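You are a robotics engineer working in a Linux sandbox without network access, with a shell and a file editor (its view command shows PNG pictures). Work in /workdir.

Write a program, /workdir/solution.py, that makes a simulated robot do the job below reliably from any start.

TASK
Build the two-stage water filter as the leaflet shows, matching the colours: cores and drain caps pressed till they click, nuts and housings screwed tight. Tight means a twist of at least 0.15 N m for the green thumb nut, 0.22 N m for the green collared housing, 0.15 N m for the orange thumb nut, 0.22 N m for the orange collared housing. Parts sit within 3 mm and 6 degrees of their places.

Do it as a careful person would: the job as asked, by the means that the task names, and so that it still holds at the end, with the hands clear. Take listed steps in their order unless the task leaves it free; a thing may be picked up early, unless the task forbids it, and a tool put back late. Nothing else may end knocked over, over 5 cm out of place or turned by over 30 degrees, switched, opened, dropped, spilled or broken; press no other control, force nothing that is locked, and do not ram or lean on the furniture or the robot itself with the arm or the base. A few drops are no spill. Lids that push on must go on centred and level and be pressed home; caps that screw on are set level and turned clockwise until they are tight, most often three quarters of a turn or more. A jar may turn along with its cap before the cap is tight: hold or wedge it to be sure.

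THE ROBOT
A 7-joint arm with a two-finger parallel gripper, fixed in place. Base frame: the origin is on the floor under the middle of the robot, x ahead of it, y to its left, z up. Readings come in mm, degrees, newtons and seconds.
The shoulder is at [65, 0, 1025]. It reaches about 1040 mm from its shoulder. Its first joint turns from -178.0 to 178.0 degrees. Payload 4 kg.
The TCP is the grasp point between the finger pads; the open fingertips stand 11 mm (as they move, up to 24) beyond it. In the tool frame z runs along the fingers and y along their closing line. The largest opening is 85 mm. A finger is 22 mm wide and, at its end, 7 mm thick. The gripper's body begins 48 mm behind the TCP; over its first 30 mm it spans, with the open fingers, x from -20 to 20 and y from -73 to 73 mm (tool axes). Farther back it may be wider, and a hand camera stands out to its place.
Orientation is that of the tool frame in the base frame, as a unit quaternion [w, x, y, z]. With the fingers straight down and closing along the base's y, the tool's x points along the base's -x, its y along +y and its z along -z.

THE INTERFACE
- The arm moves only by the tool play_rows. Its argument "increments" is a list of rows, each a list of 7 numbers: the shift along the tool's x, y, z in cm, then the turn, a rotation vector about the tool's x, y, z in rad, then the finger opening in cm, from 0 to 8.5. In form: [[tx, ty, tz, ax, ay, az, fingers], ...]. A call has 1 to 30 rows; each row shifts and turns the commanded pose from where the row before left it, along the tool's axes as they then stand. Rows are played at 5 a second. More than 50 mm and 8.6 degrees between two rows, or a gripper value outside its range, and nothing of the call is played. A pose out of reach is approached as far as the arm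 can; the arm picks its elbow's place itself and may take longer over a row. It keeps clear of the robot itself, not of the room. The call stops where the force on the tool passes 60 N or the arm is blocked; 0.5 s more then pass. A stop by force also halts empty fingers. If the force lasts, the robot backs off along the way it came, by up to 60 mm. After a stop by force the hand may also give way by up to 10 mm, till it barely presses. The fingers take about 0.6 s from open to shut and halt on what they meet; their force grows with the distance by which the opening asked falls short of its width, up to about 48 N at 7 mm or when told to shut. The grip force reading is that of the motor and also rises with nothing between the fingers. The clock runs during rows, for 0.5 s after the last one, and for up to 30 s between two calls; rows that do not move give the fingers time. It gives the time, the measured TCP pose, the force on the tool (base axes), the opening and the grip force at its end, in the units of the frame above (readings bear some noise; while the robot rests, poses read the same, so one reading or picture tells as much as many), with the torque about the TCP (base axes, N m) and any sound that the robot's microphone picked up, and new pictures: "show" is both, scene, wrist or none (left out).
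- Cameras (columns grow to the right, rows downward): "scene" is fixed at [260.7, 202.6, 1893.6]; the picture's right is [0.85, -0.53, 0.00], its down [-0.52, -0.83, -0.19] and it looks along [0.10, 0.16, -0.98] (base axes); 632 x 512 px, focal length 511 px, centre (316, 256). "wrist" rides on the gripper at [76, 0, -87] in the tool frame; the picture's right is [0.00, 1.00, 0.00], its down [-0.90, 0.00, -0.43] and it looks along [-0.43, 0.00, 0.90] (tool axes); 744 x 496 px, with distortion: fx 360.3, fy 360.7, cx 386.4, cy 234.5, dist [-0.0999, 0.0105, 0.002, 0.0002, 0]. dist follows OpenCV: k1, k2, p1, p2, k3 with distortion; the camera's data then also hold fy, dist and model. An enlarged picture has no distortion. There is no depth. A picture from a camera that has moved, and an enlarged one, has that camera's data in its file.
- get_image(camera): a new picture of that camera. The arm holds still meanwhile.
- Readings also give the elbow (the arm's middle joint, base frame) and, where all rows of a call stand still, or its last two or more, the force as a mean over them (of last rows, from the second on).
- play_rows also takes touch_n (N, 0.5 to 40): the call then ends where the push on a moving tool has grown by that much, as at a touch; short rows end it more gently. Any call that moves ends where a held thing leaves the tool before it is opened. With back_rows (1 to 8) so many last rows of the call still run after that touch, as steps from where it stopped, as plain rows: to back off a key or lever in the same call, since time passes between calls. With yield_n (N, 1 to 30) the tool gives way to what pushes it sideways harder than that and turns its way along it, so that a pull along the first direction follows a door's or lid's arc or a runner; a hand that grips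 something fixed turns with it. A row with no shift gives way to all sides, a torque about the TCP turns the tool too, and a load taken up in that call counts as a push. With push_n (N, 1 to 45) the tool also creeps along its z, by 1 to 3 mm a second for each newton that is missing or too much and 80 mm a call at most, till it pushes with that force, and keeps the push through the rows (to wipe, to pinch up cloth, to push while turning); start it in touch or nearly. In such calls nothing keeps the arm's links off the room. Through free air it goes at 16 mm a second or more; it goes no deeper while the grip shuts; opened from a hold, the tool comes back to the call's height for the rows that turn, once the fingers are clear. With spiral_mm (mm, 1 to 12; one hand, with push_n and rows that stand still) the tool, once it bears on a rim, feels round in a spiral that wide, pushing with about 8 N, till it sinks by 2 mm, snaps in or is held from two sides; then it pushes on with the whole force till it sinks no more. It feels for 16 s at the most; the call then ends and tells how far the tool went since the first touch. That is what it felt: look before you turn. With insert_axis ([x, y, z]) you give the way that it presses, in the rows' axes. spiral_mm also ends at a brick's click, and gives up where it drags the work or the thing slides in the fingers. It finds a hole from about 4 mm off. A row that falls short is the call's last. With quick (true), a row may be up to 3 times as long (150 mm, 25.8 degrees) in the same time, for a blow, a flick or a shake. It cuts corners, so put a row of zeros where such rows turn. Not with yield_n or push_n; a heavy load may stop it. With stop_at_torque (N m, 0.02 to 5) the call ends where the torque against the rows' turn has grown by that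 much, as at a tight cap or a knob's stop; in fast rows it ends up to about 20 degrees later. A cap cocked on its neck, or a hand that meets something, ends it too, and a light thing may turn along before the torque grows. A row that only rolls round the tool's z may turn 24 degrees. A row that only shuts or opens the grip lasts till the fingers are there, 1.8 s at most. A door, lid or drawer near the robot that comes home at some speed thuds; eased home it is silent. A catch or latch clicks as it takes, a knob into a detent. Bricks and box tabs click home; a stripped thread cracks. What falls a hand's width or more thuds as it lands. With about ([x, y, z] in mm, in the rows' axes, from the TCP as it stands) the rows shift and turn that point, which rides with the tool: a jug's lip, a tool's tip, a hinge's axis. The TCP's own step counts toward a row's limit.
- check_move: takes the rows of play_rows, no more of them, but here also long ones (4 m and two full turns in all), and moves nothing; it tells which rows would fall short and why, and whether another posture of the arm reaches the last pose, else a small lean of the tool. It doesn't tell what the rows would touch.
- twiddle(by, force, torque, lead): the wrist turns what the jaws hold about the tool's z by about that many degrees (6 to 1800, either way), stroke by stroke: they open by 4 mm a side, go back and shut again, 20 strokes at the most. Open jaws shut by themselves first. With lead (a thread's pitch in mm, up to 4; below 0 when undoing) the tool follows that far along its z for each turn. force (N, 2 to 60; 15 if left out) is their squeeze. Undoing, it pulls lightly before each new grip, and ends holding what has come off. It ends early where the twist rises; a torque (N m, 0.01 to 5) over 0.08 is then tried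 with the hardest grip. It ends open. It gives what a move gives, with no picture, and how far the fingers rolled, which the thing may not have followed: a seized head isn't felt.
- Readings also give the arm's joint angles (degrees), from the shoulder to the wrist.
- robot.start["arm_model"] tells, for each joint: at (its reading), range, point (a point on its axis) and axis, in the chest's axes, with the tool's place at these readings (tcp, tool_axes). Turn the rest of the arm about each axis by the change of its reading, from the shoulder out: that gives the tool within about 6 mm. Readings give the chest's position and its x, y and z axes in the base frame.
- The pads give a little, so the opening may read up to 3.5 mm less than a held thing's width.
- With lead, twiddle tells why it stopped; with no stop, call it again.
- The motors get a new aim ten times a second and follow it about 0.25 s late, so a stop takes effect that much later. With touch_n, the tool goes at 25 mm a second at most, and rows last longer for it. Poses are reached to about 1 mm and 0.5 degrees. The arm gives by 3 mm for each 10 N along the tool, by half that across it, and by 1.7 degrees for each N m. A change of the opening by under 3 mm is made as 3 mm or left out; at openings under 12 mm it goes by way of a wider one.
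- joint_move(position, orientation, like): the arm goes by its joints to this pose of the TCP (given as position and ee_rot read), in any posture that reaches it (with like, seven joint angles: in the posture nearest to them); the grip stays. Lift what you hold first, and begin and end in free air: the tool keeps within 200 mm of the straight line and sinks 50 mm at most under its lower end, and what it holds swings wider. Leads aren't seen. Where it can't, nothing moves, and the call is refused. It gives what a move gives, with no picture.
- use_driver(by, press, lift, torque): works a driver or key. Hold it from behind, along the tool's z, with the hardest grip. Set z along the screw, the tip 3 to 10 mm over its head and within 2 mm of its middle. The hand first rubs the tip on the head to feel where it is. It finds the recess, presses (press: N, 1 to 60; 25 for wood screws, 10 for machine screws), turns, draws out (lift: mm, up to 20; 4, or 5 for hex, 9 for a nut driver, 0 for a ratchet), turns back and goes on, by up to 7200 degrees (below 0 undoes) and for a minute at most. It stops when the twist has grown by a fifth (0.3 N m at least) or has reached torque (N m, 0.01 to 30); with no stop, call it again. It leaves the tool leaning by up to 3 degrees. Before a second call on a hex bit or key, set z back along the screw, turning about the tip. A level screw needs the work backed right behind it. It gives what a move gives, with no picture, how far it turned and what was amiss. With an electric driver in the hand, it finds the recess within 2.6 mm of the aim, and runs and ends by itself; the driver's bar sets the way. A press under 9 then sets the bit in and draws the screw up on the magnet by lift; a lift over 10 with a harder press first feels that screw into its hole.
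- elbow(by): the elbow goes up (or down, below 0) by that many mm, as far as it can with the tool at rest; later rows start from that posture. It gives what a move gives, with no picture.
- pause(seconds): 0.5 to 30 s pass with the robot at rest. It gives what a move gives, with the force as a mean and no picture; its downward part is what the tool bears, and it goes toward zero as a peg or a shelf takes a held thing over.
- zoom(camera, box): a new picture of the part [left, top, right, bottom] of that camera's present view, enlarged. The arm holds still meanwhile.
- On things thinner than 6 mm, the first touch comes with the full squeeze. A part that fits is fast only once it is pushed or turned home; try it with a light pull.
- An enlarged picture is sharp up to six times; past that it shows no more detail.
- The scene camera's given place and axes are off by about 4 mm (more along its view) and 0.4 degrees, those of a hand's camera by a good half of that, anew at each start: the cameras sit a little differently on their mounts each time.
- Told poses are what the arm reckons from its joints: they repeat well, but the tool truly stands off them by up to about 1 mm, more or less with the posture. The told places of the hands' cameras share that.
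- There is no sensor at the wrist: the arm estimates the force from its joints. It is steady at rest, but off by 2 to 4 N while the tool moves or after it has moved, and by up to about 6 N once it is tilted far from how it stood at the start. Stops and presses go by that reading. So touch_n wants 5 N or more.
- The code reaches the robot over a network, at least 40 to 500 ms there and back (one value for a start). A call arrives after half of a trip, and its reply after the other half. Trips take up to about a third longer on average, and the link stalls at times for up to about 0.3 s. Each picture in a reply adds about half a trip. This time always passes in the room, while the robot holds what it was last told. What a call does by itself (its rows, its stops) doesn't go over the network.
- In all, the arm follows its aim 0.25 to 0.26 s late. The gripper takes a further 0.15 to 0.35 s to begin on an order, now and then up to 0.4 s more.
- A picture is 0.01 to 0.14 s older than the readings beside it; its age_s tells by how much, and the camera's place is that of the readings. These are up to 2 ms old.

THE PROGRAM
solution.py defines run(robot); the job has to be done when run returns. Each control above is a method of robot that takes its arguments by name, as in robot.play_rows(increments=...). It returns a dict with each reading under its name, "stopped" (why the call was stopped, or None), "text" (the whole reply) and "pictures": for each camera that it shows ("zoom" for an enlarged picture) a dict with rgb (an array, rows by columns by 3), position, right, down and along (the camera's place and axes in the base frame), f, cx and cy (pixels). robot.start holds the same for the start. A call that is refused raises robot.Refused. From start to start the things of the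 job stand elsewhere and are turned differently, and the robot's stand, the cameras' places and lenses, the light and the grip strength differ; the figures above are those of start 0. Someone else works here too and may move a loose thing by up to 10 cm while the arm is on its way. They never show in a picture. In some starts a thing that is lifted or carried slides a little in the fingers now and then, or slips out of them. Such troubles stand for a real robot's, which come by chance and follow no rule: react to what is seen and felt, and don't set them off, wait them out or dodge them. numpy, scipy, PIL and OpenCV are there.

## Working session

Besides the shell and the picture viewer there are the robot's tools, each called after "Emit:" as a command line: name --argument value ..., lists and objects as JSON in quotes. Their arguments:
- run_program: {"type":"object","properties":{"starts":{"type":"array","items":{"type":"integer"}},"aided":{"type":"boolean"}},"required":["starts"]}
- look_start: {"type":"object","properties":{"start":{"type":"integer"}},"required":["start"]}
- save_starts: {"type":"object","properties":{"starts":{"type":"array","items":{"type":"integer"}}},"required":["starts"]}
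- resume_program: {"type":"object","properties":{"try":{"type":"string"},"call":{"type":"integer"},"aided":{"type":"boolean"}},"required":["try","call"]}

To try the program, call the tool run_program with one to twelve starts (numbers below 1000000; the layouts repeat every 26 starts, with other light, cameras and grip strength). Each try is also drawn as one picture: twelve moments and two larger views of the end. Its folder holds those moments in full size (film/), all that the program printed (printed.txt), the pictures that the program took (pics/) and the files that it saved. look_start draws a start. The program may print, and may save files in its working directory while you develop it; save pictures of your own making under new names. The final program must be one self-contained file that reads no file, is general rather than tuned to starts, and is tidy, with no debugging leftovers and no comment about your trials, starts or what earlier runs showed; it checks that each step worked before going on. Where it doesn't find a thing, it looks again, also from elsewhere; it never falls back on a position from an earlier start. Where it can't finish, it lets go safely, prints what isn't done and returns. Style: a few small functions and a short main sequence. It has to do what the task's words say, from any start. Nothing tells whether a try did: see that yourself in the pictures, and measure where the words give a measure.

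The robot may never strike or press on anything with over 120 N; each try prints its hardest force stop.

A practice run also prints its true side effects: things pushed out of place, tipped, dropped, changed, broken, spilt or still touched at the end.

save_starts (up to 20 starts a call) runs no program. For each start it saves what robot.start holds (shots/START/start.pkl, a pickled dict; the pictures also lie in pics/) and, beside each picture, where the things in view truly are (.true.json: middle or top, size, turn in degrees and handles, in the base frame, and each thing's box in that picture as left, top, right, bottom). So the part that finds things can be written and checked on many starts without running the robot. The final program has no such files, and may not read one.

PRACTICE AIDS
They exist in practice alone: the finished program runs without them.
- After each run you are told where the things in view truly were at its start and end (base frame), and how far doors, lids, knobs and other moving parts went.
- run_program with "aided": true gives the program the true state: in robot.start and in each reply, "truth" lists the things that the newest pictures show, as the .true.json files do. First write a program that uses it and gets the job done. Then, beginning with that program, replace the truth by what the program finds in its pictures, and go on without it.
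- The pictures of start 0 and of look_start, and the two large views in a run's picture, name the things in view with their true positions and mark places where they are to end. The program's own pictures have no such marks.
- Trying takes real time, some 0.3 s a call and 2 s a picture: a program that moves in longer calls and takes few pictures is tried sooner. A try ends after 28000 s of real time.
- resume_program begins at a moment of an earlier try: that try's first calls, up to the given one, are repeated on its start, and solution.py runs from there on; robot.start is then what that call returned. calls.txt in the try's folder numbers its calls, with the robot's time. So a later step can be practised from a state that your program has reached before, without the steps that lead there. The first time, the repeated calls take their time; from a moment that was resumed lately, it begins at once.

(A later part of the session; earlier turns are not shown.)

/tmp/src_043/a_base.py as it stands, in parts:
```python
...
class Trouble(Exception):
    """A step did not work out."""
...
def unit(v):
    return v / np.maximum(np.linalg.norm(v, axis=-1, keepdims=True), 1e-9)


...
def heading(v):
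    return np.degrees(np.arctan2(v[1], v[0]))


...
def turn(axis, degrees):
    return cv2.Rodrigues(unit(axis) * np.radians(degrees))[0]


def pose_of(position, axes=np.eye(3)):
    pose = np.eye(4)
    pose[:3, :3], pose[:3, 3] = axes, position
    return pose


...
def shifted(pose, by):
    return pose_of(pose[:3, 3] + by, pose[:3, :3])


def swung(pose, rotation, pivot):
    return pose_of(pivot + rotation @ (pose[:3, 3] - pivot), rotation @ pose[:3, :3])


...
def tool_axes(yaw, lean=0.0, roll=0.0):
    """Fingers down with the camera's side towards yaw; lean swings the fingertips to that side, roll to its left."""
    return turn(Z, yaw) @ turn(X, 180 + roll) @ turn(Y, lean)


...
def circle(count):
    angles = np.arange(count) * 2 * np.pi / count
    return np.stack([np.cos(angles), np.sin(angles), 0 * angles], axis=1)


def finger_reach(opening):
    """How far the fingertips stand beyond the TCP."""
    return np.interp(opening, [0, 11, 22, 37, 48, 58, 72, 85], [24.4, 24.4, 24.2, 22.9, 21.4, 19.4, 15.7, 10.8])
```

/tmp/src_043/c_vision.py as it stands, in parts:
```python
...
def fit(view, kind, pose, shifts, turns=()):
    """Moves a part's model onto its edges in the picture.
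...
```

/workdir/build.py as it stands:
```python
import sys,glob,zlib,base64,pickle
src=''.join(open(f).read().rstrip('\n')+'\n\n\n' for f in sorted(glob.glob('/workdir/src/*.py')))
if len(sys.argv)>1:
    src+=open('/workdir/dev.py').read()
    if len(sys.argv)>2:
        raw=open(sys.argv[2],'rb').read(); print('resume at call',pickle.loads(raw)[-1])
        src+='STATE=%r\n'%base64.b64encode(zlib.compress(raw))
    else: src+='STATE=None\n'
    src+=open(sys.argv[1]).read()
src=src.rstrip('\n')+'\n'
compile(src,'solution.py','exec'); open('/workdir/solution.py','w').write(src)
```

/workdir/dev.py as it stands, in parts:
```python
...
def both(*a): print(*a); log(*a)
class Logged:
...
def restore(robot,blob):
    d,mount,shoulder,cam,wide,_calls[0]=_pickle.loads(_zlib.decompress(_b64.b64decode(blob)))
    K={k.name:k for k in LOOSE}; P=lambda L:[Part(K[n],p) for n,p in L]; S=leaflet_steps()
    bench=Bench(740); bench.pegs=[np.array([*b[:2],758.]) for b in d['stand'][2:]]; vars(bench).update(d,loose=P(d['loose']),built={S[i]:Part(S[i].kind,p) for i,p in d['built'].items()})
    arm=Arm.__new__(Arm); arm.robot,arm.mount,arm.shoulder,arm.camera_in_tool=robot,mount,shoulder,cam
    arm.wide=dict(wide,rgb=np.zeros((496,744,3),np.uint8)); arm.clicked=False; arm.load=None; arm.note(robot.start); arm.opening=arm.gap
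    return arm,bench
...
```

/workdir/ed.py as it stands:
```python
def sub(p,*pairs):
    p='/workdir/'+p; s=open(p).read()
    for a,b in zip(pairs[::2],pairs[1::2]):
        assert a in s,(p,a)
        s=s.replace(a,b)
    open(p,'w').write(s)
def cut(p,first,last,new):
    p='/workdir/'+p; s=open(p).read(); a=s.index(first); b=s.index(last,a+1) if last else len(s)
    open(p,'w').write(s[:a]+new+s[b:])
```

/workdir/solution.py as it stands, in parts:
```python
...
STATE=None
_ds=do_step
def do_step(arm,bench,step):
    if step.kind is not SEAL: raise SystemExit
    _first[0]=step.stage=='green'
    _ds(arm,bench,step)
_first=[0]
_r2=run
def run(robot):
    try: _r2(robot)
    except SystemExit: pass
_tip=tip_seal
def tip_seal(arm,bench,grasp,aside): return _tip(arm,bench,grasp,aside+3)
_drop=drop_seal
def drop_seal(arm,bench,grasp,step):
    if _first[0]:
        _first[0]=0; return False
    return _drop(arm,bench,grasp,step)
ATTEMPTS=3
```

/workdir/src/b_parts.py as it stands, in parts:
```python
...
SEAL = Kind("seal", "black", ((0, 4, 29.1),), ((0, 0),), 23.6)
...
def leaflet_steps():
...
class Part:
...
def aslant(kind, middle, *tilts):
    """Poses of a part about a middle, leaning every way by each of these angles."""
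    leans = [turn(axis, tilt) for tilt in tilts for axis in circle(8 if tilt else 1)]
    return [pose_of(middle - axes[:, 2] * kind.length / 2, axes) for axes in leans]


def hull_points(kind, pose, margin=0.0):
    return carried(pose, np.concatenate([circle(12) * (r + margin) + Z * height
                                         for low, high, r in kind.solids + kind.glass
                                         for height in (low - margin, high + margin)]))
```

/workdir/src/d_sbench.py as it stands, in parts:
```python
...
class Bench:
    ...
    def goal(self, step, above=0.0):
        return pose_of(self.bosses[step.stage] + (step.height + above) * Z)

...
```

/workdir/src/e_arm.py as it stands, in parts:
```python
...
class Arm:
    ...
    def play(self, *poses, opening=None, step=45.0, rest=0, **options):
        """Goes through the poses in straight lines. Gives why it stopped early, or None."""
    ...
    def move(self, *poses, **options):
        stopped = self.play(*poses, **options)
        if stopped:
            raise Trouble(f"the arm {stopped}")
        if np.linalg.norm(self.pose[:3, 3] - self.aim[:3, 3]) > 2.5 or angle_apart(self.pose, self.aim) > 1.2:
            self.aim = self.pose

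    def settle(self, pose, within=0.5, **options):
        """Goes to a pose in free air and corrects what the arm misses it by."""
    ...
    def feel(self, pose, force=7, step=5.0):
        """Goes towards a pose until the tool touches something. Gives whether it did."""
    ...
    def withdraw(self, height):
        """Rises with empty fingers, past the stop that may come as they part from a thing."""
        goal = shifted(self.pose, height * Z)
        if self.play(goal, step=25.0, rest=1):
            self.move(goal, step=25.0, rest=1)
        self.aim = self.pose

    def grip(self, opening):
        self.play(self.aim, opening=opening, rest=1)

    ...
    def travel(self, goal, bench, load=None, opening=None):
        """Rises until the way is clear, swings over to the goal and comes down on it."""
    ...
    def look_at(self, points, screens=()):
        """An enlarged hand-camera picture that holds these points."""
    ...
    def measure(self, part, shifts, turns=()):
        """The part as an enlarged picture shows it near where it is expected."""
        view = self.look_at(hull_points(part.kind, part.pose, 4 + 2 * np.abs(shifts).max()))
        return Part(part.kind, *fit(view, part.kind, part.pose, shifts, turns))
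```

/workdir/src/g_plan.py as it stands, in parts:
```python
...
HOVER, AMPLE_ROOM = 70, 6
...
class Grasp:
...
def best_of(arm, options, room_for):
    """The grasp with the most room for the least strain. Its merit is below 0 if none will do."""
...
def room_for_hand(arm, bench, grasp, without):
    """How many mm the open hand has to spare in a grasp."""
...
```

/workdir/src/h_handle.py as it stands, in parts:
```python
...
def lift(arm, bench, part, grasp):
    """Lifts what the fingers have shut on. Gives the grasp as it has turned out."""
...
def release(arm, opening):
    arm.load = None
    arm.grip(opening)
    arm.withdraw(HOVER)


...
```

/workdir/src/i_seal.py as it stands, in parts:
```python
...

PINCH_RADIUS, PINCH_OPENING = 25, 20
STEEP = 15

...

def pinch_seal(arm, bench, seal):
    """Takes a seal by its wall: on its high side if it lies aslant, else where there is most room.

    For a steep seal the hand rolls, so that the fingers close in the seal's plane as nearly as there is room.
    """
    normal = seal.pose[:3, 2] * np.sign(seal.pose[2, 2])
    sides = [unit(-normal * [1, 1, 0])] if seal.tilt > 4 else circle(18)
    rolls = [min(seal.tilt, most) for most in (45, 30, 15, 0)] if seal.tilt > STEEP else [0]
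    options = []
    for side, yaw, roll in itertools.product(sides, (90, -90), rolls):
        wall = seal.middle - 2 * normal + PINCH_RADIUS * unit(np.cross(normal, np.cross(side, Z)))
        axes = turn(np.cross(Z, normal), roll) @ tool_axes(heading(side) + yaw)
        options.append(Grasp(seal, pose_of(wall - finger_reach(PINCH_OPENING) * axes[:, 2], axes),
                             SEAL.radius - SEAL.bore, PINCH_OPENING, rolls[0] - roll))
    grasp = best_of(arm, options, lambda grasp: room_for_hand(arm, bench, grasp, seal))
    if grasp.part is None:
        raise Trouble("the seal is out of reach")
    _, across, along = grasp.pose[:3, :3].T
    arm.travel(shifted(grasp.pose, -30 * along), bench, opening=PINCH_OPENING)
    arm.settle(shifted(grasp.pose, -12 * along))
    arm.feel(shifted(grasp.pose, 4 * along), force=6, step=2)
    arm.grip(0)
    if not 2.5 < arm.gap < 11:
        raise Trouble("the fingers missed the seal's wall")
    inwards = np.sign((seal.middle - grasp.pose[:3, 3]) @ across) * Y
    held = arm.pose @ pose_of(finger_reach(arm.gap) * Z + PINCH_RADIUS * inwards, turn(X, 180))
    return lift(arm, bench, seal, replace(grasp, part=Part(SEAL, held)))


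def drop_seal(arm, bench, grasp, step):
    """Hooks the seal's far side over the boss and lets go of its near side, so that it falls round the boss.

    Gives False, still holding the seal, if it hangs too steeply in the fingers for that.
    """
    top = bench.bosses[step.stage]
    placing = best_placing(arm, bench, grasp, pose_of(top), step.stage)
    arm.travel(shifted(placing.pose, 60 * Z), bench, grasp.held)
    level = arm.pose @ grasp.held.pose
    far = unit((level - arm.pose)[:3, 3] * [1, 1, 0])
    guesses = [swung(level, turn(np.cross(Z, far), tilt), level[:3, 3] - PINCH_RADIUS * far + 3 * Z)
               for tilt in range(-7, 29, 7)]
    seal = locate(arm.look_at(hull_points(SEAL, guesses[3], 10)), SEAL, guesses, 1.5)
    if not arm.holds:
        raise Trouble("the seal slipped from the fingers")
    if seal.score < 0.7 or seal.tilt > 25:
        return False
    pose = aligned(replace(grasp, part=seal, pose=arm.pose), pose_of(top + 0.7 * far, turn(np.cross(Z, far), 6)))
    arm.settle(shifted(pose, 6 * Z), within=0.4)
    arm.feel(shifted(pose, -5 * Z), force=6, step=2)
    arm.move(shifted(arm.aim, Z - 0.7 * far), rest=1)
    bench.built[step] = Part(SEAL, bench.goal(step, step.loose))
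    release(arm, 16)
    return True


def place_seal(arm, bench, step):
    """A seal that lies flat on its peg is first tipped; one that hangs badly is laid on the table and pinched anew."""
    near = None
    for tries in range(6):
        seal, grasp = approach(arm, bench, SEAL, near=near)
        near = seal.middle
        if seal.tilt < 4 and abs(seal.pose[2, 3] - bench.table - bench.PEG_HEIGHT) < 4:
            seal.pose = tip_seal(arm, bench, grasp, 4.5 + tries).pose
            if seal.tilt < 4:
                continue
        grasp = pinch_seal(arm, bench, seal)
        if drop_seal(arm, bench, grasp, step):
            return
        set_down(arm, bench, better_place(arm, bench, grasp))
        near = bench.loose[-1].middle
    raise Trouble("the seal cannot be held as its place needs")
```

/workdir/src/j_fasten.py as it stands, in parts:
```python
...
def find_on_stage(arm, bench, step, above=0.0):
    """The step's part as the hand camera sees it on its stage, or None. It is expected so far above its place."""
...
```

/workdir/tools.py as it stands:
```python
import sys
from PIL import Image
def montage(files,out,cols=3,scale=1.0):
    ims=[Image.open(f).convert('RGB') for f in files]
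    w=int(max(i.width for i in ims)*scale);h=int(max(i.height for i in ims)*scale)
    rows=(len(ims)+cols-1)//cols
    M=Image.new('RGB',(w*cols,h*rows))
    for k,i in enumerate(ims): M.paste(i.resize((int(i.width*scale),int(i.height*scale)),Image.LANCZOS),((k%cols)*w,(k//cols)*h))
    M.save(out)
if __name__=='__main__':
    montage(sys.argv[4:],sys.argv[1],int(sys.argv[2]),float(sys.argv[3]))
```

```bash
cd /workdir && cat > brief.sh <<'E'
#!/bin/bash
# brief.sh run : events of the seal steps
W=${W:-110} ./L $1 "${2:-## step 0}" "${3:-zzzz}" | grep -E "^##|^ [>!]|^ (loc|fit|stage)|touch_n|gap [0-9]\.|gap 1[0-9]\.|TOUCH" | grep -v -E "^ [0-9]+ p2 t" | awk '!(/^ loc/ && prev ~ /^ loc/) {print} {prev=$0}'
E
chmod +x brief.sh; ./brief.sh 046_start78 | head -90
```

```text
## step 0 the black seal of the green stage
 > approach black seal
 fit 17 black seal [604.5 241.6 758. ] tilt 0.0 moved [ 0.2 -0.2 0.2] 0.0deg share 1.00
 > tip_seal
 34 p10 {'touch_n': 8} t 78.7 [604.6, 241.5, 776.3] gap 68.8 0.0 
 loc 18 black seal [612.1 231.9 756.3] tilt 25.0 of 13 share 1.00
 > pinch_seal
 45 p9 {'touch_n': 6} t 94.1 [597.7, 249.5, 786.7] gap 20.0 0.1 
 47 p6 {'touch_n': 20} t 97.2 [598.1, 249.0, 813.0] gap 8.0 49.0 
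 > set_down
 48 p17 t 101.3 [420.2, 266.6, 823.0] gap 8.0 49.1 
 49 p21 {'touch_n': 6} t 106.5 [419.8, 266.3, 764.3] gap 7.6 49.0 row 21: TOUCH 
 > approach black seal
 fit 19 black seal [439.4 279.6 740.4] tilt 0.0 moved [ 0.2 -0.3 0.5] 0.0deg share 1.00
 > pinch_seal
 58 p9 {'touch_n': 6} t 121.2 [416.0, 271.7, 764.2] gap 20.4 0.0 row 9: TOUCH 
 60 p6 {'touch_n': 20} t 124.6 [416.1, 271.1, 788.9] gap 7.2 48.4 
 > drop_seal
 61 p11 t 127.3 [423.1, 440.8, 885.4] gap 7.2 48.7 
 loc 20 black seal [447.2 448.2 861.9] tilt 1.0 of 6 share 0.99
 63 p4 t 129.1 [426.1, 443.3, 832.5] gap 7.2 48.3 
 67 p6 {'touch_n': 6} t 134.1 [426.1, 444.0, 825.1] gap 7.2 48.9 row 6: TOUCH 
 70 p4 t 137.7 [424.5, 444.2, 895.5] gap 16.0 0.0 
 loc 21 black seal [447.2 448.8 782.5] tilt 5.5 of 1 share 0.30
 stage None
 loc 24 black seal [446.3 449.6 790.6] tilt 15.0 of 1 share 0.47
 stage None
 > free_hand
 > take_stock
 loc 27 black seal [447.2 449.7 791.7] tilt 13.1 of 1 share 0.48
 stage None
 > approach black seal
 > search black seal
 fit 30 black seal [675.8 183.9 758.3] tilt 0.0 moved [ 0.1 -0.2 0.4] 0.0deg share 1.00
 > tip_seal
 88 p10 {'touch_n': 8} t 174.3 [674.6, 184.3, 775.8] gap 69.2 0.0 
 loc 31 black seal [681. 173.1 756.6] tilt 24.2 of 13 share 1.00
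 > pinch_seal
 99 p9 {'touch_n': 6} t 190.0 [671.9, 194.2, 786.8] gap 20.0 0.0 
 101 p6 {'touch_n': 20} t 193.5 [671.2, 194.0, 812.3] gap 8.0 48.8 
 > drop_seal
 102 p16 t 197.2 [434.2, 472.1, 885.1] gap 8.0 48.9 
 loc 32 black seal [445.3 451.6 855.3] tilt 23.9 of 6 share 1.00
 104 p4 t 199.0 [432.5, 477.3, 828.5] gap 8.0 48.6 
 108 p6 {'touch_n': 6} t 203.8 [431.9, 477.7, 821.5] gap 8.0 48.4 row 6: TOUCH 
 111 p4 t 207.6 [431.0, 478.2, 892.5] gap 16.4 0.1 
 loc 33 black seal [446.8 449.6 783. ] tilt 8.2 of 1 share 0.74
 stage [-0.6 -0.4 9.1] tilt 13.5 1.00
 loc 36 black seal [445.6 450. 793. ] tilt 13.6 of 1 share 1.00
 stage [-0.9 -0.3 9.2] tilt 13.6 1.00
 119 p3 {'touch_n': 7} t 219.7 [447.3, 450.2, 824.6] gap 36.0 0.0 
 126 p5 {'touch_n': 7} t 229.4 [446.5, 450.9, 821.1] gap 49.2 0.1 row 4: TOUCH 
 loc 37 black seal [446.2 450.9 784.3] tilt 0.5 of 1 share 1.00
 stage [-0.3 0.6 0.4] tilt 0.5 1.00
## step 1 the black seal of the orange stage
 > approach black seal
 fit 38 black seal [580.2 533.5 740.1] tilt 0.0 moved [-0. -0.1 0.2] 0.0deg share 1.00
 > pinch_seal
 ! pinch_seal the seal is out of reach
 > free_hand
 > take_stock
 loc 39 black seal [520.7 375.9 791.8] tilt 13.3 of 1 share 0.44
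 stage None
 > approach black seal
 fit 42 black seal [580.1 533.8 740.1] tilt 0.0 moved [-0. -0. 0.2] 0.0deg share 1.00
 > pinch_seal
 ! pinch_seal the seal is out of reach
 > free_hand
 > take_stock
 loc 43 black seal [520.5 375.9 791.8] tilt 13.0 of 1 share 0.44
 stage None
 > approach black seal
 fit 46 black seal [580.1 533.9 740. ] tilt 0.0 moved [-0.1 0. 0.1] 0.0deg share 1.00
 > pinch_seal
 ! pinch_seal the seal is out of reach
 > free_hand
 > free_hand
```

```bash
cd /workdir && W=150 ./L 046_start78 "> drop_seal" "> free_hand" | head -26;  ./brief.sh 046_start60 "## step 1" | head -24; ls runs/046_start78/film | tr '\n' ' '; python3 tools.py /tmp/m.png 3 0.6 runs/046_start78/fit_020.jpg runs/046_start78/fit_021.jpg runs/046_start78/fit_024.jpg runs/046_start78/fit_032.jpg runs/046_start78/fit_033.jpg runs/046_start78/fit_031.jpg
```

```text
 > drop_seal
 61 p11 t 127.3 [423.1, 440.8, 885.4] gap 7.2 48.7 
 loc 20 black seal [447.2 448.2 861.9] tilt 1.0 of 6 share 0.99
 63 p4 t 129.1 [426.1, 443.3, 832.5] gap 7.2 48.3 
 64 p2 t 130.1 [426.0, 443.2, 832.4] gap 7.2 48.8 
 65 p2 t 131.0 [426.0, 443.2, 832.4] gap 7.2 48.5 
 66 p2 t 132.0 [426.0, 443.2, 832.5] gap 7.2 48.5 
 67 p6 {'touch_n': 6} t 134.1 [426.1, 444.0, 825.1] gap 7.2 48.9 row 6: TOUCH 
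 68 p2 t 135.0 [424.7, 443.0, 825.9] gap 7.2 48.2 
 69 p2 t 136.4 [425.1, 443.9, 825.7] gap 16.0 0.1 
 70 p4 t 137.7 [424.5, 444.2, 895.5] gap 16.0 0.0 
 loc 21 black seal [447.2 448.8 782.5] tilt 5.5 of 1 share 0.30
 loc 22 black seal [447.3 448.9 789.3] tilt 8.6 of 3 share 0.43
 loc 23 black seal [446.7 449.3 789.8] tilt 16.6 of 9 share 0.44
 stage None
 72 p8 t 141.7 [446.8, 450.1, 855.3] gap 85.2 0.0 
 loc 24 black seal [446.3 449.6 790.6] tilt 15.0 of 1 share 0.47
 loc 25 black seal [446.6 448.5 791.8] tilt 9.6 of 3 share 0.45
 loc 26 black seal [446.5 449.2 790.8] tilt 13.6 of 9 share 0.49
 stage None
 > free_hand
 > drop_seal
 102 p16 t 197.2 [434.2, 472.1, 885.1] gap 8.0 48.9 
 loc 32 black seal [445.3 451.6 855.3] tilt 23.9 of 6 share 1.00
 104 p4 t 199.0 [432.5, 477.3, 828.5] gap 8.0 48.6 
 105 p2 t 200.0 [432.3, 477.6, 826.0] gap 8.0 49.4 
## step 1 the black seal of the orange stage
 > approach black seal
 fit 26 black seal [572. 267.5 758.6] tilt 0.0 moved [ 0.3 -0. 0.5] 0.0deg share 1.00
 > tip_seal
 92 p10 {'touch_n': 8} t 202.1 [572.0, 268.2, 776.3] gap 69.3 0.1 
 loc 27 black seal [576.4 255.4 756.2] tilt 23.8 of 13 share 1.00
 > pinch_seal
 100 p9 {'touch_n': 6} t 217.1 [567.8, 276.9, 786.1] gap 20.0 0.0 
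 102 p6 {'touch_n': 20} t 220.9 [568.5, 277.4, 811.5] gap 7.9 43.8 
 > drop_seal
 103 p13 t 224.3 [443.1, 471.7, 884.2] gap 7.9 44.0 
 loc 28 black seal [451.4 450.2 855. ] tilt 21.2 of 6 share 0.97
 105 p4 t 226.8 [441.1, 475.1, 828.3] gap 7.9 44.1 
 106 p6 {'touch_n': 6} t 229.0 [441.0, 475.3, 822.1] gap 7.9 44.1 row 6: TOUCH 
 109 p4 t 233.5 [440.3, 476.7, 893.3] gap 16.1 0.1 
 loc 29 black seal [450.4 447.3 786.2] tilt 11.2 of 1 share 0.48
 stage None
 loc 32 black seal [451. 447.4 791.9] tilt 13.2 of 1 share 0.48
 stage None
 > free_hand
 > take_stock
 loc 35 black seal [452.5 446.9 791.9] tilt 12.2 of 1 share 0.55
 stage None
 > approach black seal
00_0s.png 01_25s.png 02_47s.png 03_72s.png 04_90s.png 05_108s.png 06_129s.png 07_155s.png 08_187s.png 09_220s.png 10_261s.png 11_293s.png 
```

View /tmp/m.png

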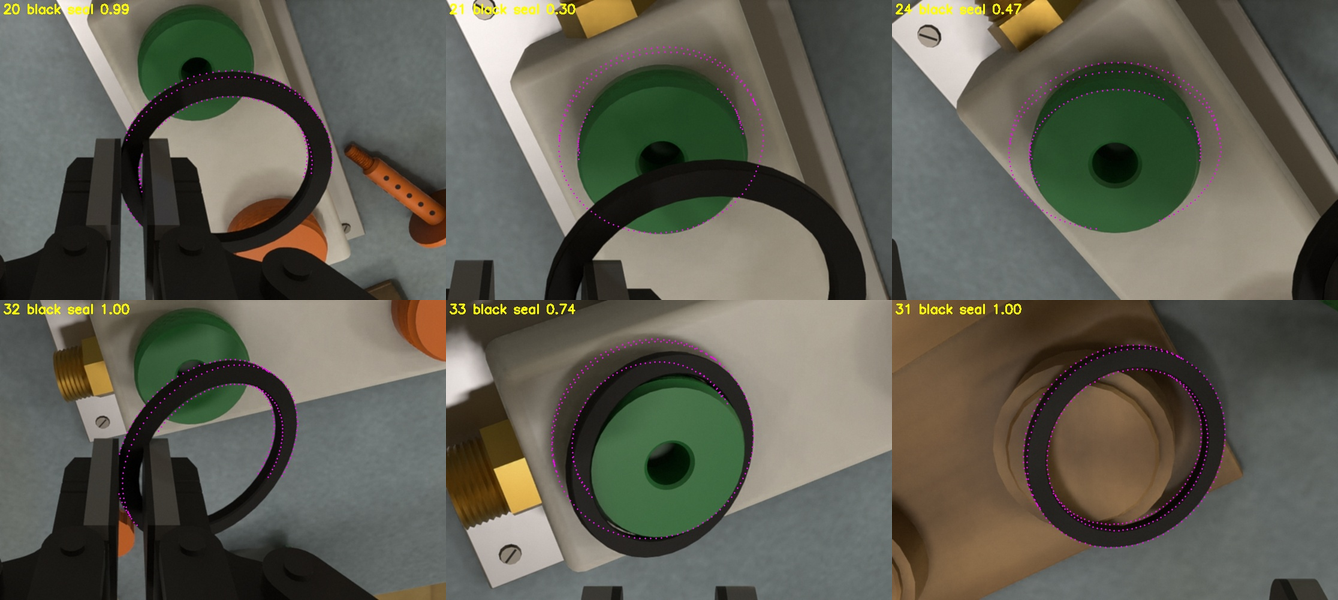

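```bash
cd /workdir && W=100 ./L 046_start78 "> set_down" "> pinch_seal" | head -12; cat > exp.py <<'E'
def run(robot):
    robot=Logged(robot); arm,bench=restore(robot,STATE)
    seal=Part(SEAL,pose_of([439.4,279.6,740.2])); bench.loose=[p for p in bench.loose if p.kind is not SEAL]
    az=heading(seal.middle-arm.shoulder)
    def hangs():
        arm.play(shifted(arm.aim,25*Z),rest=1); 
        v=arm.look_at(hull_points(SEAL,seal.pose,8)); s=fit(v,SEAL,seal.pose,[2*X,2*Y])[1]
        return s<.8
    for k in range(28):
        op=(0,5)[k%2]
        arm.move(pose_of(seal.middle+70*Z,tool_axes(az)),opening=85,rest=1); seal=arm.measure(seal,[5*X,5*Y])
        if seal.score<.8: both('lost'); break
        side=turn(Z,az+90*(1 if k//2%2 else -1)+(k//2)*3.3-20)[:,0]
        pose=pose_of(seal.pose[:3,3]+25*side+finger_reach(20)*Z,tool_axes(az+(k//2)*3.3-20))
        arm.move(shifted(pose,12*Z),opening=20,rest=1); arm.settle(shifted(pose,8*Z)); arm.feel(shifted(pose,-4*Z),force=6,step=2)
        arm.grip(op); g=(arm.gap,arm.squeeze); low=arm.pose
        arm.play(shifted(low,15*Z),shifted(low,2*Z),rest=1); g+=(arm.gap,arm.squeeze)
        arm.grip(16); out=[]
        for cure in ('none','regrip','wide','twist','tilt'):
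            if cure!='none': arm.play(shifted(low,2*Z),rest=1)
            if cure=='regrip': arm.grip(6.5); arm.grip(16)
            if cure=='wide': arm.grip(40); arm.grip(16)
            if cure=='twist': arm.play(*[swung(arm.aim,turn(Z,a),arm.aim[:3,3]) for a in (8,-8,0)],rest=1)
            if cure=='tilt': arm.play(swung(shifted(low,4*Z),turn(np.cross(side,Z),20),low[:3,3]-24*Z),shifted(low,4*Z),rest=1)
            if not hangs(): out.append(cure); break
        both(k,op,g,out)
E
python3 build.py exp.py runs/046_start78/state_00.pkl
```

```text
 > set_down
 48 p17 t 101.3 [420.2, 266.6, 823.0] gap 8.0 49.1 
 49 p21 {'touch_n': 6} t 106.5 [419.8, 266.3, 764.3] gap 7.6 49.0 row 21: TOUCH 
 50 p2 t 107.8 [419.9, 266.3, 764.2] gap 20.0 0.1 
 51 p4 t 109.2 [420.1, 267.1, 834.1] gap 20.0 0.1 
 > approach black seal
 52 p6 t 111.8 [439.8, 280.1, 832.8] gap 84.8 0.0 
 fit 19 black seal [439.4 279.6 740.4] tilt 0.0 moved [ 0.2 -0.3 0.5] 0.0deg share 1.00
 < approach merit 5.5 ylr [120. 0. -0.] held [-0. 0. 20.3] cpu 2.0
 > pinch_seal
resume at call 28
```

Emit:
resume_program --try "046_start78" --call 51

```text
start 78: the program ran to its end; ended at 467 s after 323 calls; force stops 0; side effects: none; picture: runs/047_start78/film.png
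truly, at the start (base frame, mm): housing seal middle [605.0, 243.0, 760.0], turned -39.0 degrees; white felt pad middle [243.0, 544.0, 745.0], turned 120.0 degrees; black carbon disc middle [223.0, 736.0, 745.0], turned -144.0 degrees; white felt pad middle [219.0, 644.0, 745.0], turned 17.0 degrees; black carbon disc middle [186.0, 502.0, 745.0], turned 137.0 degrees; white felt pad middle [255.0, 398.0, 745.0], turned -39.0 degrees; housing seal middle [677.0, 185.0, 760.0], turned -39.0 degrees; yellow strainer disc middle [70.0, 609.0, 744.0], turned -139.0 degrees; blue softener ring middle [88.0, 697.0, 746.0], turned 117.0 degrees; blue softener ring middle [319.0, 726.0, 746.0], turned -118.0 degrees; blue softener ring middle [390.0, 567.0, 746.0], turned -130.0 degrees; yellow strainer disc middle [427.0, 620.0, 744.0], turned -119.0 degrees; green core tube middle [338.0, 336.0, 752.0], turned 160.0 degrees; green thumb nut middle [471.0, 536.0, 745.0], turned -48.0 degrees; green collared housing middle [787.0, 122.0, 768.0], turned -3.0 degrees; red drain cap middle [768.0, 353.0, 747.0], turned -109.0 degrees
truly, at the end (base frame, mm): housing seal middle [418.0, 243.0, 742.0], turned 34.0 degrees; white felt pad middle [243.0, 544.0, 745.0], turned 120.0 degrees; black carbon disc middle [223.0, 736.0, 745.0], turned -144.0 degrees; white felt pad middle [219.0, 644.0, 745.0], turned 17.0 degrees; black carbon disc middle [186.0, 502.0, 745.0], turned 137.0 degrees; white felt pad middle [255.0, 398.0, 745.0], turned -39.0 degrees; yellow strainer disc middle [70.0, 609.0, 744.0], turned -139.0 degrees; blue softener ring middle [88.0, 697.0, 746.0], turned 117.0 degrees; blue softener ring middle [319.0, 726.0, 746.0], turned -118.0 degrees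; blue softener ring middle [390.0, 567.0, 746.0], turned -130.0 degrees; yellow strainer disc middle [427.0, 620.0, 744.0], turned -119.0 degrees; green core tube middle [338.0, 336.0, 752.0], turned 160.0 degrees; green thumb nut middle [471.0, 536.0, 745.0], turned -48.0 degrees; green collared housing middle [787.0, 122.0, 768.0], turned -3.0 degrees; red drain cap middle [768.0, 353.0, 747.0], turned -109.0 degrees; orange core tube middle [597.0, 407.0, 752.0], turned 130.0 degrees
0 0 (7.6, 48.8, 7.6, 49.0) ['none']
1 5 (7.6, 9.0, 7.6, 9.3) ['none']
2 0 (7.6, 49.1, 7.6, 48.8) ['none']
3 5 (7.6, 8.2, 7.6, 8.2) ['none']
4 0 (7.6, 48.8, 7.6, 48.8) ['none']
5 5 (7.2, 11.2, 7.2, 11.5) ['none']
6 0 (7.6, 48.5, 7.6, 48.5) ['none']
7 5 (7.6, 13.2, 7.6, 13.1) ['none']
8 0 (7.6, 48.6, 7.6, 48.5) ['none']
9 5 (7.6, 9.3, 7.6, 9.6) ['none']
10 0 (7.6, 48.6, 7.6, 48.6) ['none']
11 5 (7.2, 8.4, 7.2, 8.6) ['none']
12 0 (7.6, 48.7, 7.6, 48.6) ['none']
13 5 (7.6, 12.0, 7.6, 12.3) ['none']
14 0 (7.6, 48.8, 7.6, 48.9) ['none']
15 5 (7.2, 12.1, 7.2, 12.3) ['none']
16 0 (7.2, 49.1, 7.2, 48.7) ['none']
17 5 (7.6, 9.1, 7.6, 8.5) ['none']
18 0 (7.6, 48.7, 7.6, 48.6) ['none']
19 5 (7.6, 9.3, 7.6, 9.3) ['none']
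20 0 (7.6, 49.2, 7.6, 48.8) ['none']
21 5 (7.6, 13.8, 7.6, 13.2) ['none']
22 0 (7.6, 48.7, 7.6, 48.6) ['none']
23 5 (7.6, 11.0, 7.6, 11.0) ['none']
24 0 (7.6, 49.1, 7.6, 48.3) ['none']
25 5 (7.6, 8.5, 7.6, 9.0) ['none']
26 0 (7.6, 49.3, 7.6, 48.5) ['none']
27 5 (7.2, 40.0, 7.2, 39.8) ['none']
```

```bash
cd /workdir && cat > exp.py <<'E'
def run(robot):
    robot=Logged(robot); arm,bench=restore(robot,STATE)
    low=arm.pose; step=min(leaflet_steps()[:2],key=lambda s:np.linalg.norm(bench.bosses[s.stage]-low[:3,3]))
    top=bench.bosses[step.stage]; far=unit((top-low[:3,3])*[1,1,0]); arm.opening=16
    for cure in CURES:
        arm.settle(shifted(low,8*Z)) if cure!=CURES[0] else 0
        arm.play(low,rest=1,step=3)
        if cure=='regrip': arm.grip(5); both('gap',arm.gap,arm.squeeze); arm.grip(16)
        if cure=='twist': arm.play(*[swung(arm.aim,turn(Z,a),arm.aim[:3,3]) for a in (6,-6,0)],rest=1)
        if cure=='pull': arm.play(shifted(low,-2*far),low,rest=1)
        arm.play(shifted(low,50*Z),rest=1)
        p=find_on_stage(arm,bench,step,step.loose); both(cure,p and ((p.pose-bench.goal(step))[:3,3],p.tilt))
        if p: break
CURES=['none','regrip','twist','pull']
E
python3 build.py exp.py runs/046_start78/state_00.pkl; W=100 ./L 046_start60 "## step 1" | grep -A9 "> drop_seal"
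```

```text
resume at call 28
 > drop_seal
 103 p13 t 224.3 [443.1, 471.7, 884.2] gap 7.9 44.0 
 loc 28 black seal [451.4 450.2 855. ] tilt 21.2 of 6 share 0.97
 105 p4 t 226.8 [441.1, 475.1, 828.3] gap 7.9 44.1 
 106 p6 {'touch_n': 6} t 229.0 [441.0, 475.3, 822.1] gap 7.9 44.1 row 6: TOUCH 
 107 p2 t 230.3 [440.5, 476.3, 823.3] gap 7.9 43.8 
 108 p2 t 231.9 [440.6, 476.3, 823.3] gap 16.1 0.0 
 109 p4 t 233.5 [440.3, 476.7, 893.3] gap 16.1 0.1 
 loc 29 black seal [450.4 447.3 786.2] tilt 11.2 of 1 share 0.48
 loc 30 black seal [450.4 446.6 790.6] tilt 2.5 of 3 share 0.58
```

Emit:
resume_program --try "046_start78" --call 69

```text
start 78: the program ran to its end; ended at 154 s after 15 calls; force stops 0; side effects: none; picture: runs/048_start78/film.png
truly, at the start (base frame, mm): housing seal middle [605.0, 243.0, 760.0], turned -39.0 degrees; white felt pad middle [243.0, 544.0, 745.0], turned 120.0 degrees; black carbon disc middle [223.0, 736.0, 745.0], turned -144.0 degrees; white felt pad middle [219.0, 644.0, 745.0], turned 17.0 degrees; black carbon disc middle [186.0, 502.0, 745.0], turned 137.0 degrees; white felt pad middle [255.0, 398.0, 745.0], turned -39.0 degrees; housing seal middle [677.0, 185.0, 760.0], turned -39.0 degrees; yellow strainer disc middle [70.0, 609.0, 744.0], turned -139.0 degrees; blue softener ring middle [88.0, 697.0, 746.0], turned 117.0 degrees; blue softener ring middle [319.0, 726.0, 746.0], turned -118.0 degrees; blue softener ring middle [390.0, 567.0, 746.0], turned -130.0 degrees; yellow strainer disc middle [427.0, 620.0, 744.0], turned -119.0 degrees; green core tube middle [338.0, 336.0, 752.0], turned 160.0 degrees; green thumb nut middle [471.0, 536.0, 745.0], turned -48.0 degrees; green collared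 housing middle [787.0, 122.0, 768.0], turned -3.0 degrees; red drain cap middle [768.0, 353.0, 747.0], turned -109.0 degrees
truly, at the end (base frame, mm): housing seal middle [448.0, 452.0, 795.0], turned 40.0 degrees; white felt pad middle [243.0, 544.0, 745.0], turned 120.0 degrees; black carbon disc middle [223.0, 736.0, 745.0], turned -144.0 degrees; white felt pad middle [219.0, 644.0, 745.0], turned 17.0 degrees; black carbon disc middle [186.0, 502.0, 745.0], turned 137.0 degrees; white felt pad middle [255.0, 398.0, 745.0], turned -39.0 degrees; housing seal middle [677.0, 185.0, 760.0], turned -39.0 degrees; yellow strainer disc middle [70.0, 609.0, 744.0], turned -139.0 degrees; blue softener ring middle [88.0, 697.0, 746.0], turned 117.0 degrees; blue softener ring middle [319.0, 726.0, 746.0], turned -118.0 degrees; blue softener ring middle [390.0, 567.0, 746.0], turned -130.0 degrees; yellow strainer disc middle [427.0, 620.0, 744.0], turned -119.0 degrees; green core tube middle [338.0, 336.0, 752.0], turned 160.0 degrees; green thumb nut middle [471.0, 536.0, 745.0], turned -48.0 degrees; green collared housing middle [787.0, 122.0, 768.0], turned -3.0 degrees; red drain cap middle [768.0, 353.0, 747.0], turned -109.0 degrees
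none None
gap 7.2 42.1
regrip None
twist (array([ 0.6, -0.6,  9.2]), np.float64(15.995735959772533))
```

```bash
cd /workdir && sed -i "s/^CURES=.*/CURES=['twist','pull']/" exp.py && python3 build.py exp.py runs/046_start60/state_01.pkl; W=100 ./L 043_start78 "## step 1" | grep -A11 "> drop_seal" | head -12
```

```text
resume at call 87
 > drop_seal
 91 p13 t 166.7 [504.3, 392.7, 850.9] gap 8.0 48.5 
 loc 27 black seal [519.4 376.3 821. ] tilt 27.2 of 5 share 0.99
 93 p4 t 168.4 [501.5, 398.1, 827.1] gap 8.0 48.8 
 94 p2 t 169.4 [500.9, 398.6, 825.8] gap 8.0 48.3 
 95 p6 {'touch_n': 6} t 171.1 [501.2, 398.9, 821.5] gap 8.0 48.7 row 6: TOUCH 
 96 p2 t 172.0 [500.2, 399.3, 822.4] gap 8.0 48.6 
 97 p2 t 173.4 [500.2, 399.3, 822.4] gap 16.0 0.0 
 98 p4 t 174.7 [500.7, 398.4, 892.3] gap 16.0 0.1 
 loc 28 black seal [520.9 374.3 788.1] tilt 7.3 of 1 share 0.47
 loc 29 black seal [521. 374.7 789.1] tilt 8.2 of 3 share 0.55
 loc 30 black seal [519.2 372.3 786.3] tilt 22.2 of 9 share 0.59
```

Emit:
resume_program --try "046_start60" --call 108

```text
start 60: the program ran to its end; ended at 246 s after 10 calls; force stops 0; side effects: filter b seal is still touched; picture: runs/049_start60/film.png
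truly, at the start (base frame, mm): housing seal middle [506.0, 331.0, 760.0], turned -44.0 degrees; white felt pad middle [295.0, 769.0, 745.0], turned 134.0 degrees; black carbon disc middle [409.0, 351.0, 745.0], turned -178.0 degrees; white felt pad middle [126.0, 657.0, 745.0], turned 162.0 degrees; black carbon disc middle [208.0, 552.0, 745.0], turned 168.0 degrees; white felt pad middle [325.0, 657.0, 745.0], turned -30.0 degrees; housing seal middle [571.0, 266.0, 760.0], turned -44.0 degrees; yellow strainer disc middle [291.0, 585.0, 744.0], turned 96.0 degrees; blue softener ring middle [428.0, 616.0, 746.0], turned -78.0 degrees; blue softener ring middle [358.0, 709.0, 746.0], turned 37.0 degrees; blue softener ring middle [194.0, 719.0, 746.0], turned 1.0 degrees; yellow strainer disc middle [45.0, 629.0, 744.0], turned 97.0 degrees; green core tube middle [640.0, 453.0, 752.0], turned 108.0 degrees; green thumb nut middle [170.0, 596.0, 745.0], turned -50.0 degrees; green collared housing middle [607.0, 123.0, 768.0], turned 109.0 degrees; red drain cap middle [233.0, 497.0, 747.0], turned -109.0 degrees
truly, at the end (base frame, mm): housing seal middle [376.0, 523.0, 786.0], turned 75.0 degrees; white felt pad middle [295.0, 769.0, 745.0], turned 134.0 degrees; black carbon disc middle [409.0, 351.0, 745.0], turned -178.0 degrees; white felt pad middle [126.0, 657.0, 745.0], turned 162.0 degrees; black carbon disc middle [208.0, 552.0, 745.0], turned 168.0 degrees; white felt pad middle [325.0, 657.0, 745.0], turned -30.0 degrees; housing seal middle [453.0, 443.0, 856.0], turned -44.0 degrees; yellow strainer disc middle [291.0, 585.0, 744.0], turned 96.0 degrees; blue softener ring middle [428.0, 616.0, 746.0], turned -78.0 degrees; blue softener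 ring middle [358.0, 709.0, 746.0], turned 37.0 degrees; blue softener ring middle [194.0, 719.0, 746.0], turned 1.0 degrees; yellow strainer disc middle [45.0, 629.0, 744.0], turned 97.0 degrees; green core tube middle [640.0, 453.0, 752.0], turned 108.0 degrees; green thumb nut middle [170.0, 596.0, 745.0], turned -50.0 degrees; green collared housing middle [607.0, 123.0, 768.0], turned 109.0 degrees; orange core tube middle [533.0, 557.0, 752.0], turned -148.0 degrees
twist None
pull None
```

```bash
cd /workdir && ls runs/049_start60/ runs/049_start60/pics; python3 tools.py /tmp/m.png 2 0.9 runs/046_start60/fit_028.jpg runs/046_start60/fit_029.jpg runs/046_start60/fit_032.jpg runs/043_start78/fit_028.jpg
```

```text
runs/049_start60/:
calls.txt
film
film.png
fit_001.jpg
fit_002.jpg
fit_003.jpg
fit_004.jpg
fit_005.jpg
fit_006.jpg
log.txt
pics
printed.txt
solution.py

runs/049_start60/pics:
140_zoom.json
140_zoom.png
147_zoom.json
147_zoom.png
```

View /tmp/m.png

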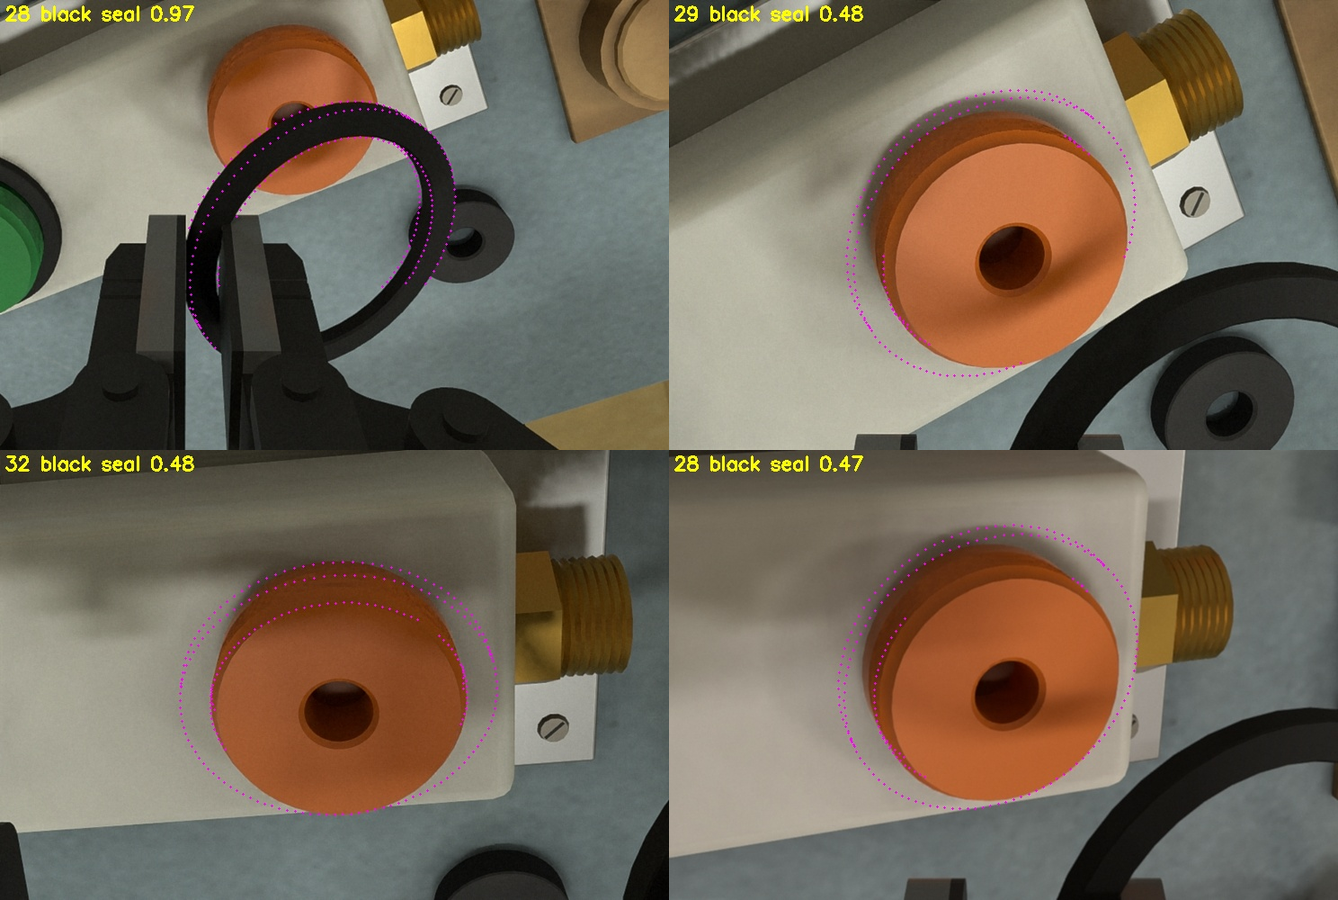

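```bash
cd /workdir && python3 - <<'E'
from ed import *
sub('src/i_seal.py','PINCH_RADIUS, PINCH_OPENING = 25, 20\n','PINCH_RADIUS, PINCH_OPENING, PINCHED = 25, 20, 4.5\n')
cut('src/i_seal.py','def pinch_seal','def drop_seal','''def pinches(seal):
    """Grasps of a seal's wall: on its high side if it lies aslant. The hand rolls to suit a steep seal."""
    normal = seal.pose[:3, 2] * np.sign(seal.pose[2, 2])
    sides = [unit(-normal * [1, 1, 0])] if seal.tilt > 4 else circle(18)
    rolls = [min(seal.tilt, most) for most in (45, 30, 15, 0)] if seal.tilt > STEEP else [0]
    for side, yaw, roll, lean in itertools.product(sides, (90, -90), rolls, (0, 12, -12, 24, -24)):
        wall = seal.middle - 2 * normal + PINCH_RADIUS * unit(np.cross(normal, np.cross(side, Z)))
        plane = turn(np.cross(Z, normal), roll)
        axes = plane @ tool_axes(heading(side) + yaw, lean)
        tips = wall + 11 * np.sin(np.radians(abs(lean))) * plane[:, 2]
        yield Grasp(Part(SEAL, pose_of(wall - PINCH_RADIUS * plane @ side, plane)),
                    pose_of(tips - finger_reach(PINCH_OPENING) * axes[:, 2], axes),
                    SEAL.radius - SEAL.bore, PINCH_OPENING, rolls[0] - roll + 3 * abs(lean))


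def pinch_seal(arm, bench, seal):
    def backed_off(grasp, by):
        return shifted(grasp.pose, -by * grasp.part.pose[:3, 2] * -1)

    grasp = best_of(arm, pinches(seal), lambda grasp: room_for_hand(arm, bench, replace(grasp, pose=backed_off(grasp, 9)), seal))
    if grasp.part is None:
        raise Trouble("the seal is out of reach")
    arm.travel(backed_off(grasp, 30), bench, opening=PINCH_OPENING)
    arm.settle(backed_off(grasp, 12))
    arm.feel(backed_off(grasp, -3), force=6, step=2)
    arm.grip(PINCHED)
    if arm.squeeze < 1.5 or arm.gap > 11:
        raise Trouble("the fingers missed the seal's wall")
    return lift(arm, bench, seal, grasp)


''')
sub('src/i_seal.py','-by * grasp.part.pose[:3, 2] * -1','by * grasp.part.pose[:3, 2]',
'''    Gives False, still holding the seal, if it hangs too steeply in the fingers for that.
''','''    Gives False, still holding the seal, if it hangs too steeply in the fingers or clings to them.
''',
'''    bench.built[step] = Part(SEAL, bench.goal(step, step.loose))
    release(arm, 16)
    return True
''','''    arm.grip(16)
    arm.play(*(swung(arm.aim, turn(Z, angle), arm.aim[:3, 3]) for angle in (6, -6, 0)))
    arm.withdraw(HOVER)
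    arm.grip(PINCHED)
    return not arm.holds
''','''        if drop_seal(arm, bench, grasp, step):
            return
''','''        if drop_seal(arm, bench, grasp, step):
            bench.built[step], arm.load = Part(SEAL, bench.goal(step, step.loose)), None
            return
''')
open('exp.py','w').write('''_ds=do_step
def do_step(arm,bench,step):
    if step.kind is not SEAL: raise SystemExit
    _first[0]=step.stage=='green'
    _ds(arm,bench,step)
_first=[0]
_r2=run
def run(robot):
    try: _r2(robot)
    except SystemExit: pass
_tip=tip_seal
def tip_seal(arm,bench,grasp,aside): return _tip(arm,bench,grasp,aside+3)
_drop=drop_seal
def drop_seal(arm,bench,grasp,step):
    if _first[0]:
        _first[0]=0; return False
    r=_drop(arm,bench,grasp,step)
    if not r: both('not dropped')
    return r
ATTEMPTS=3
''')
E
python3 build.py exp.py
```

```text
(no output)
```

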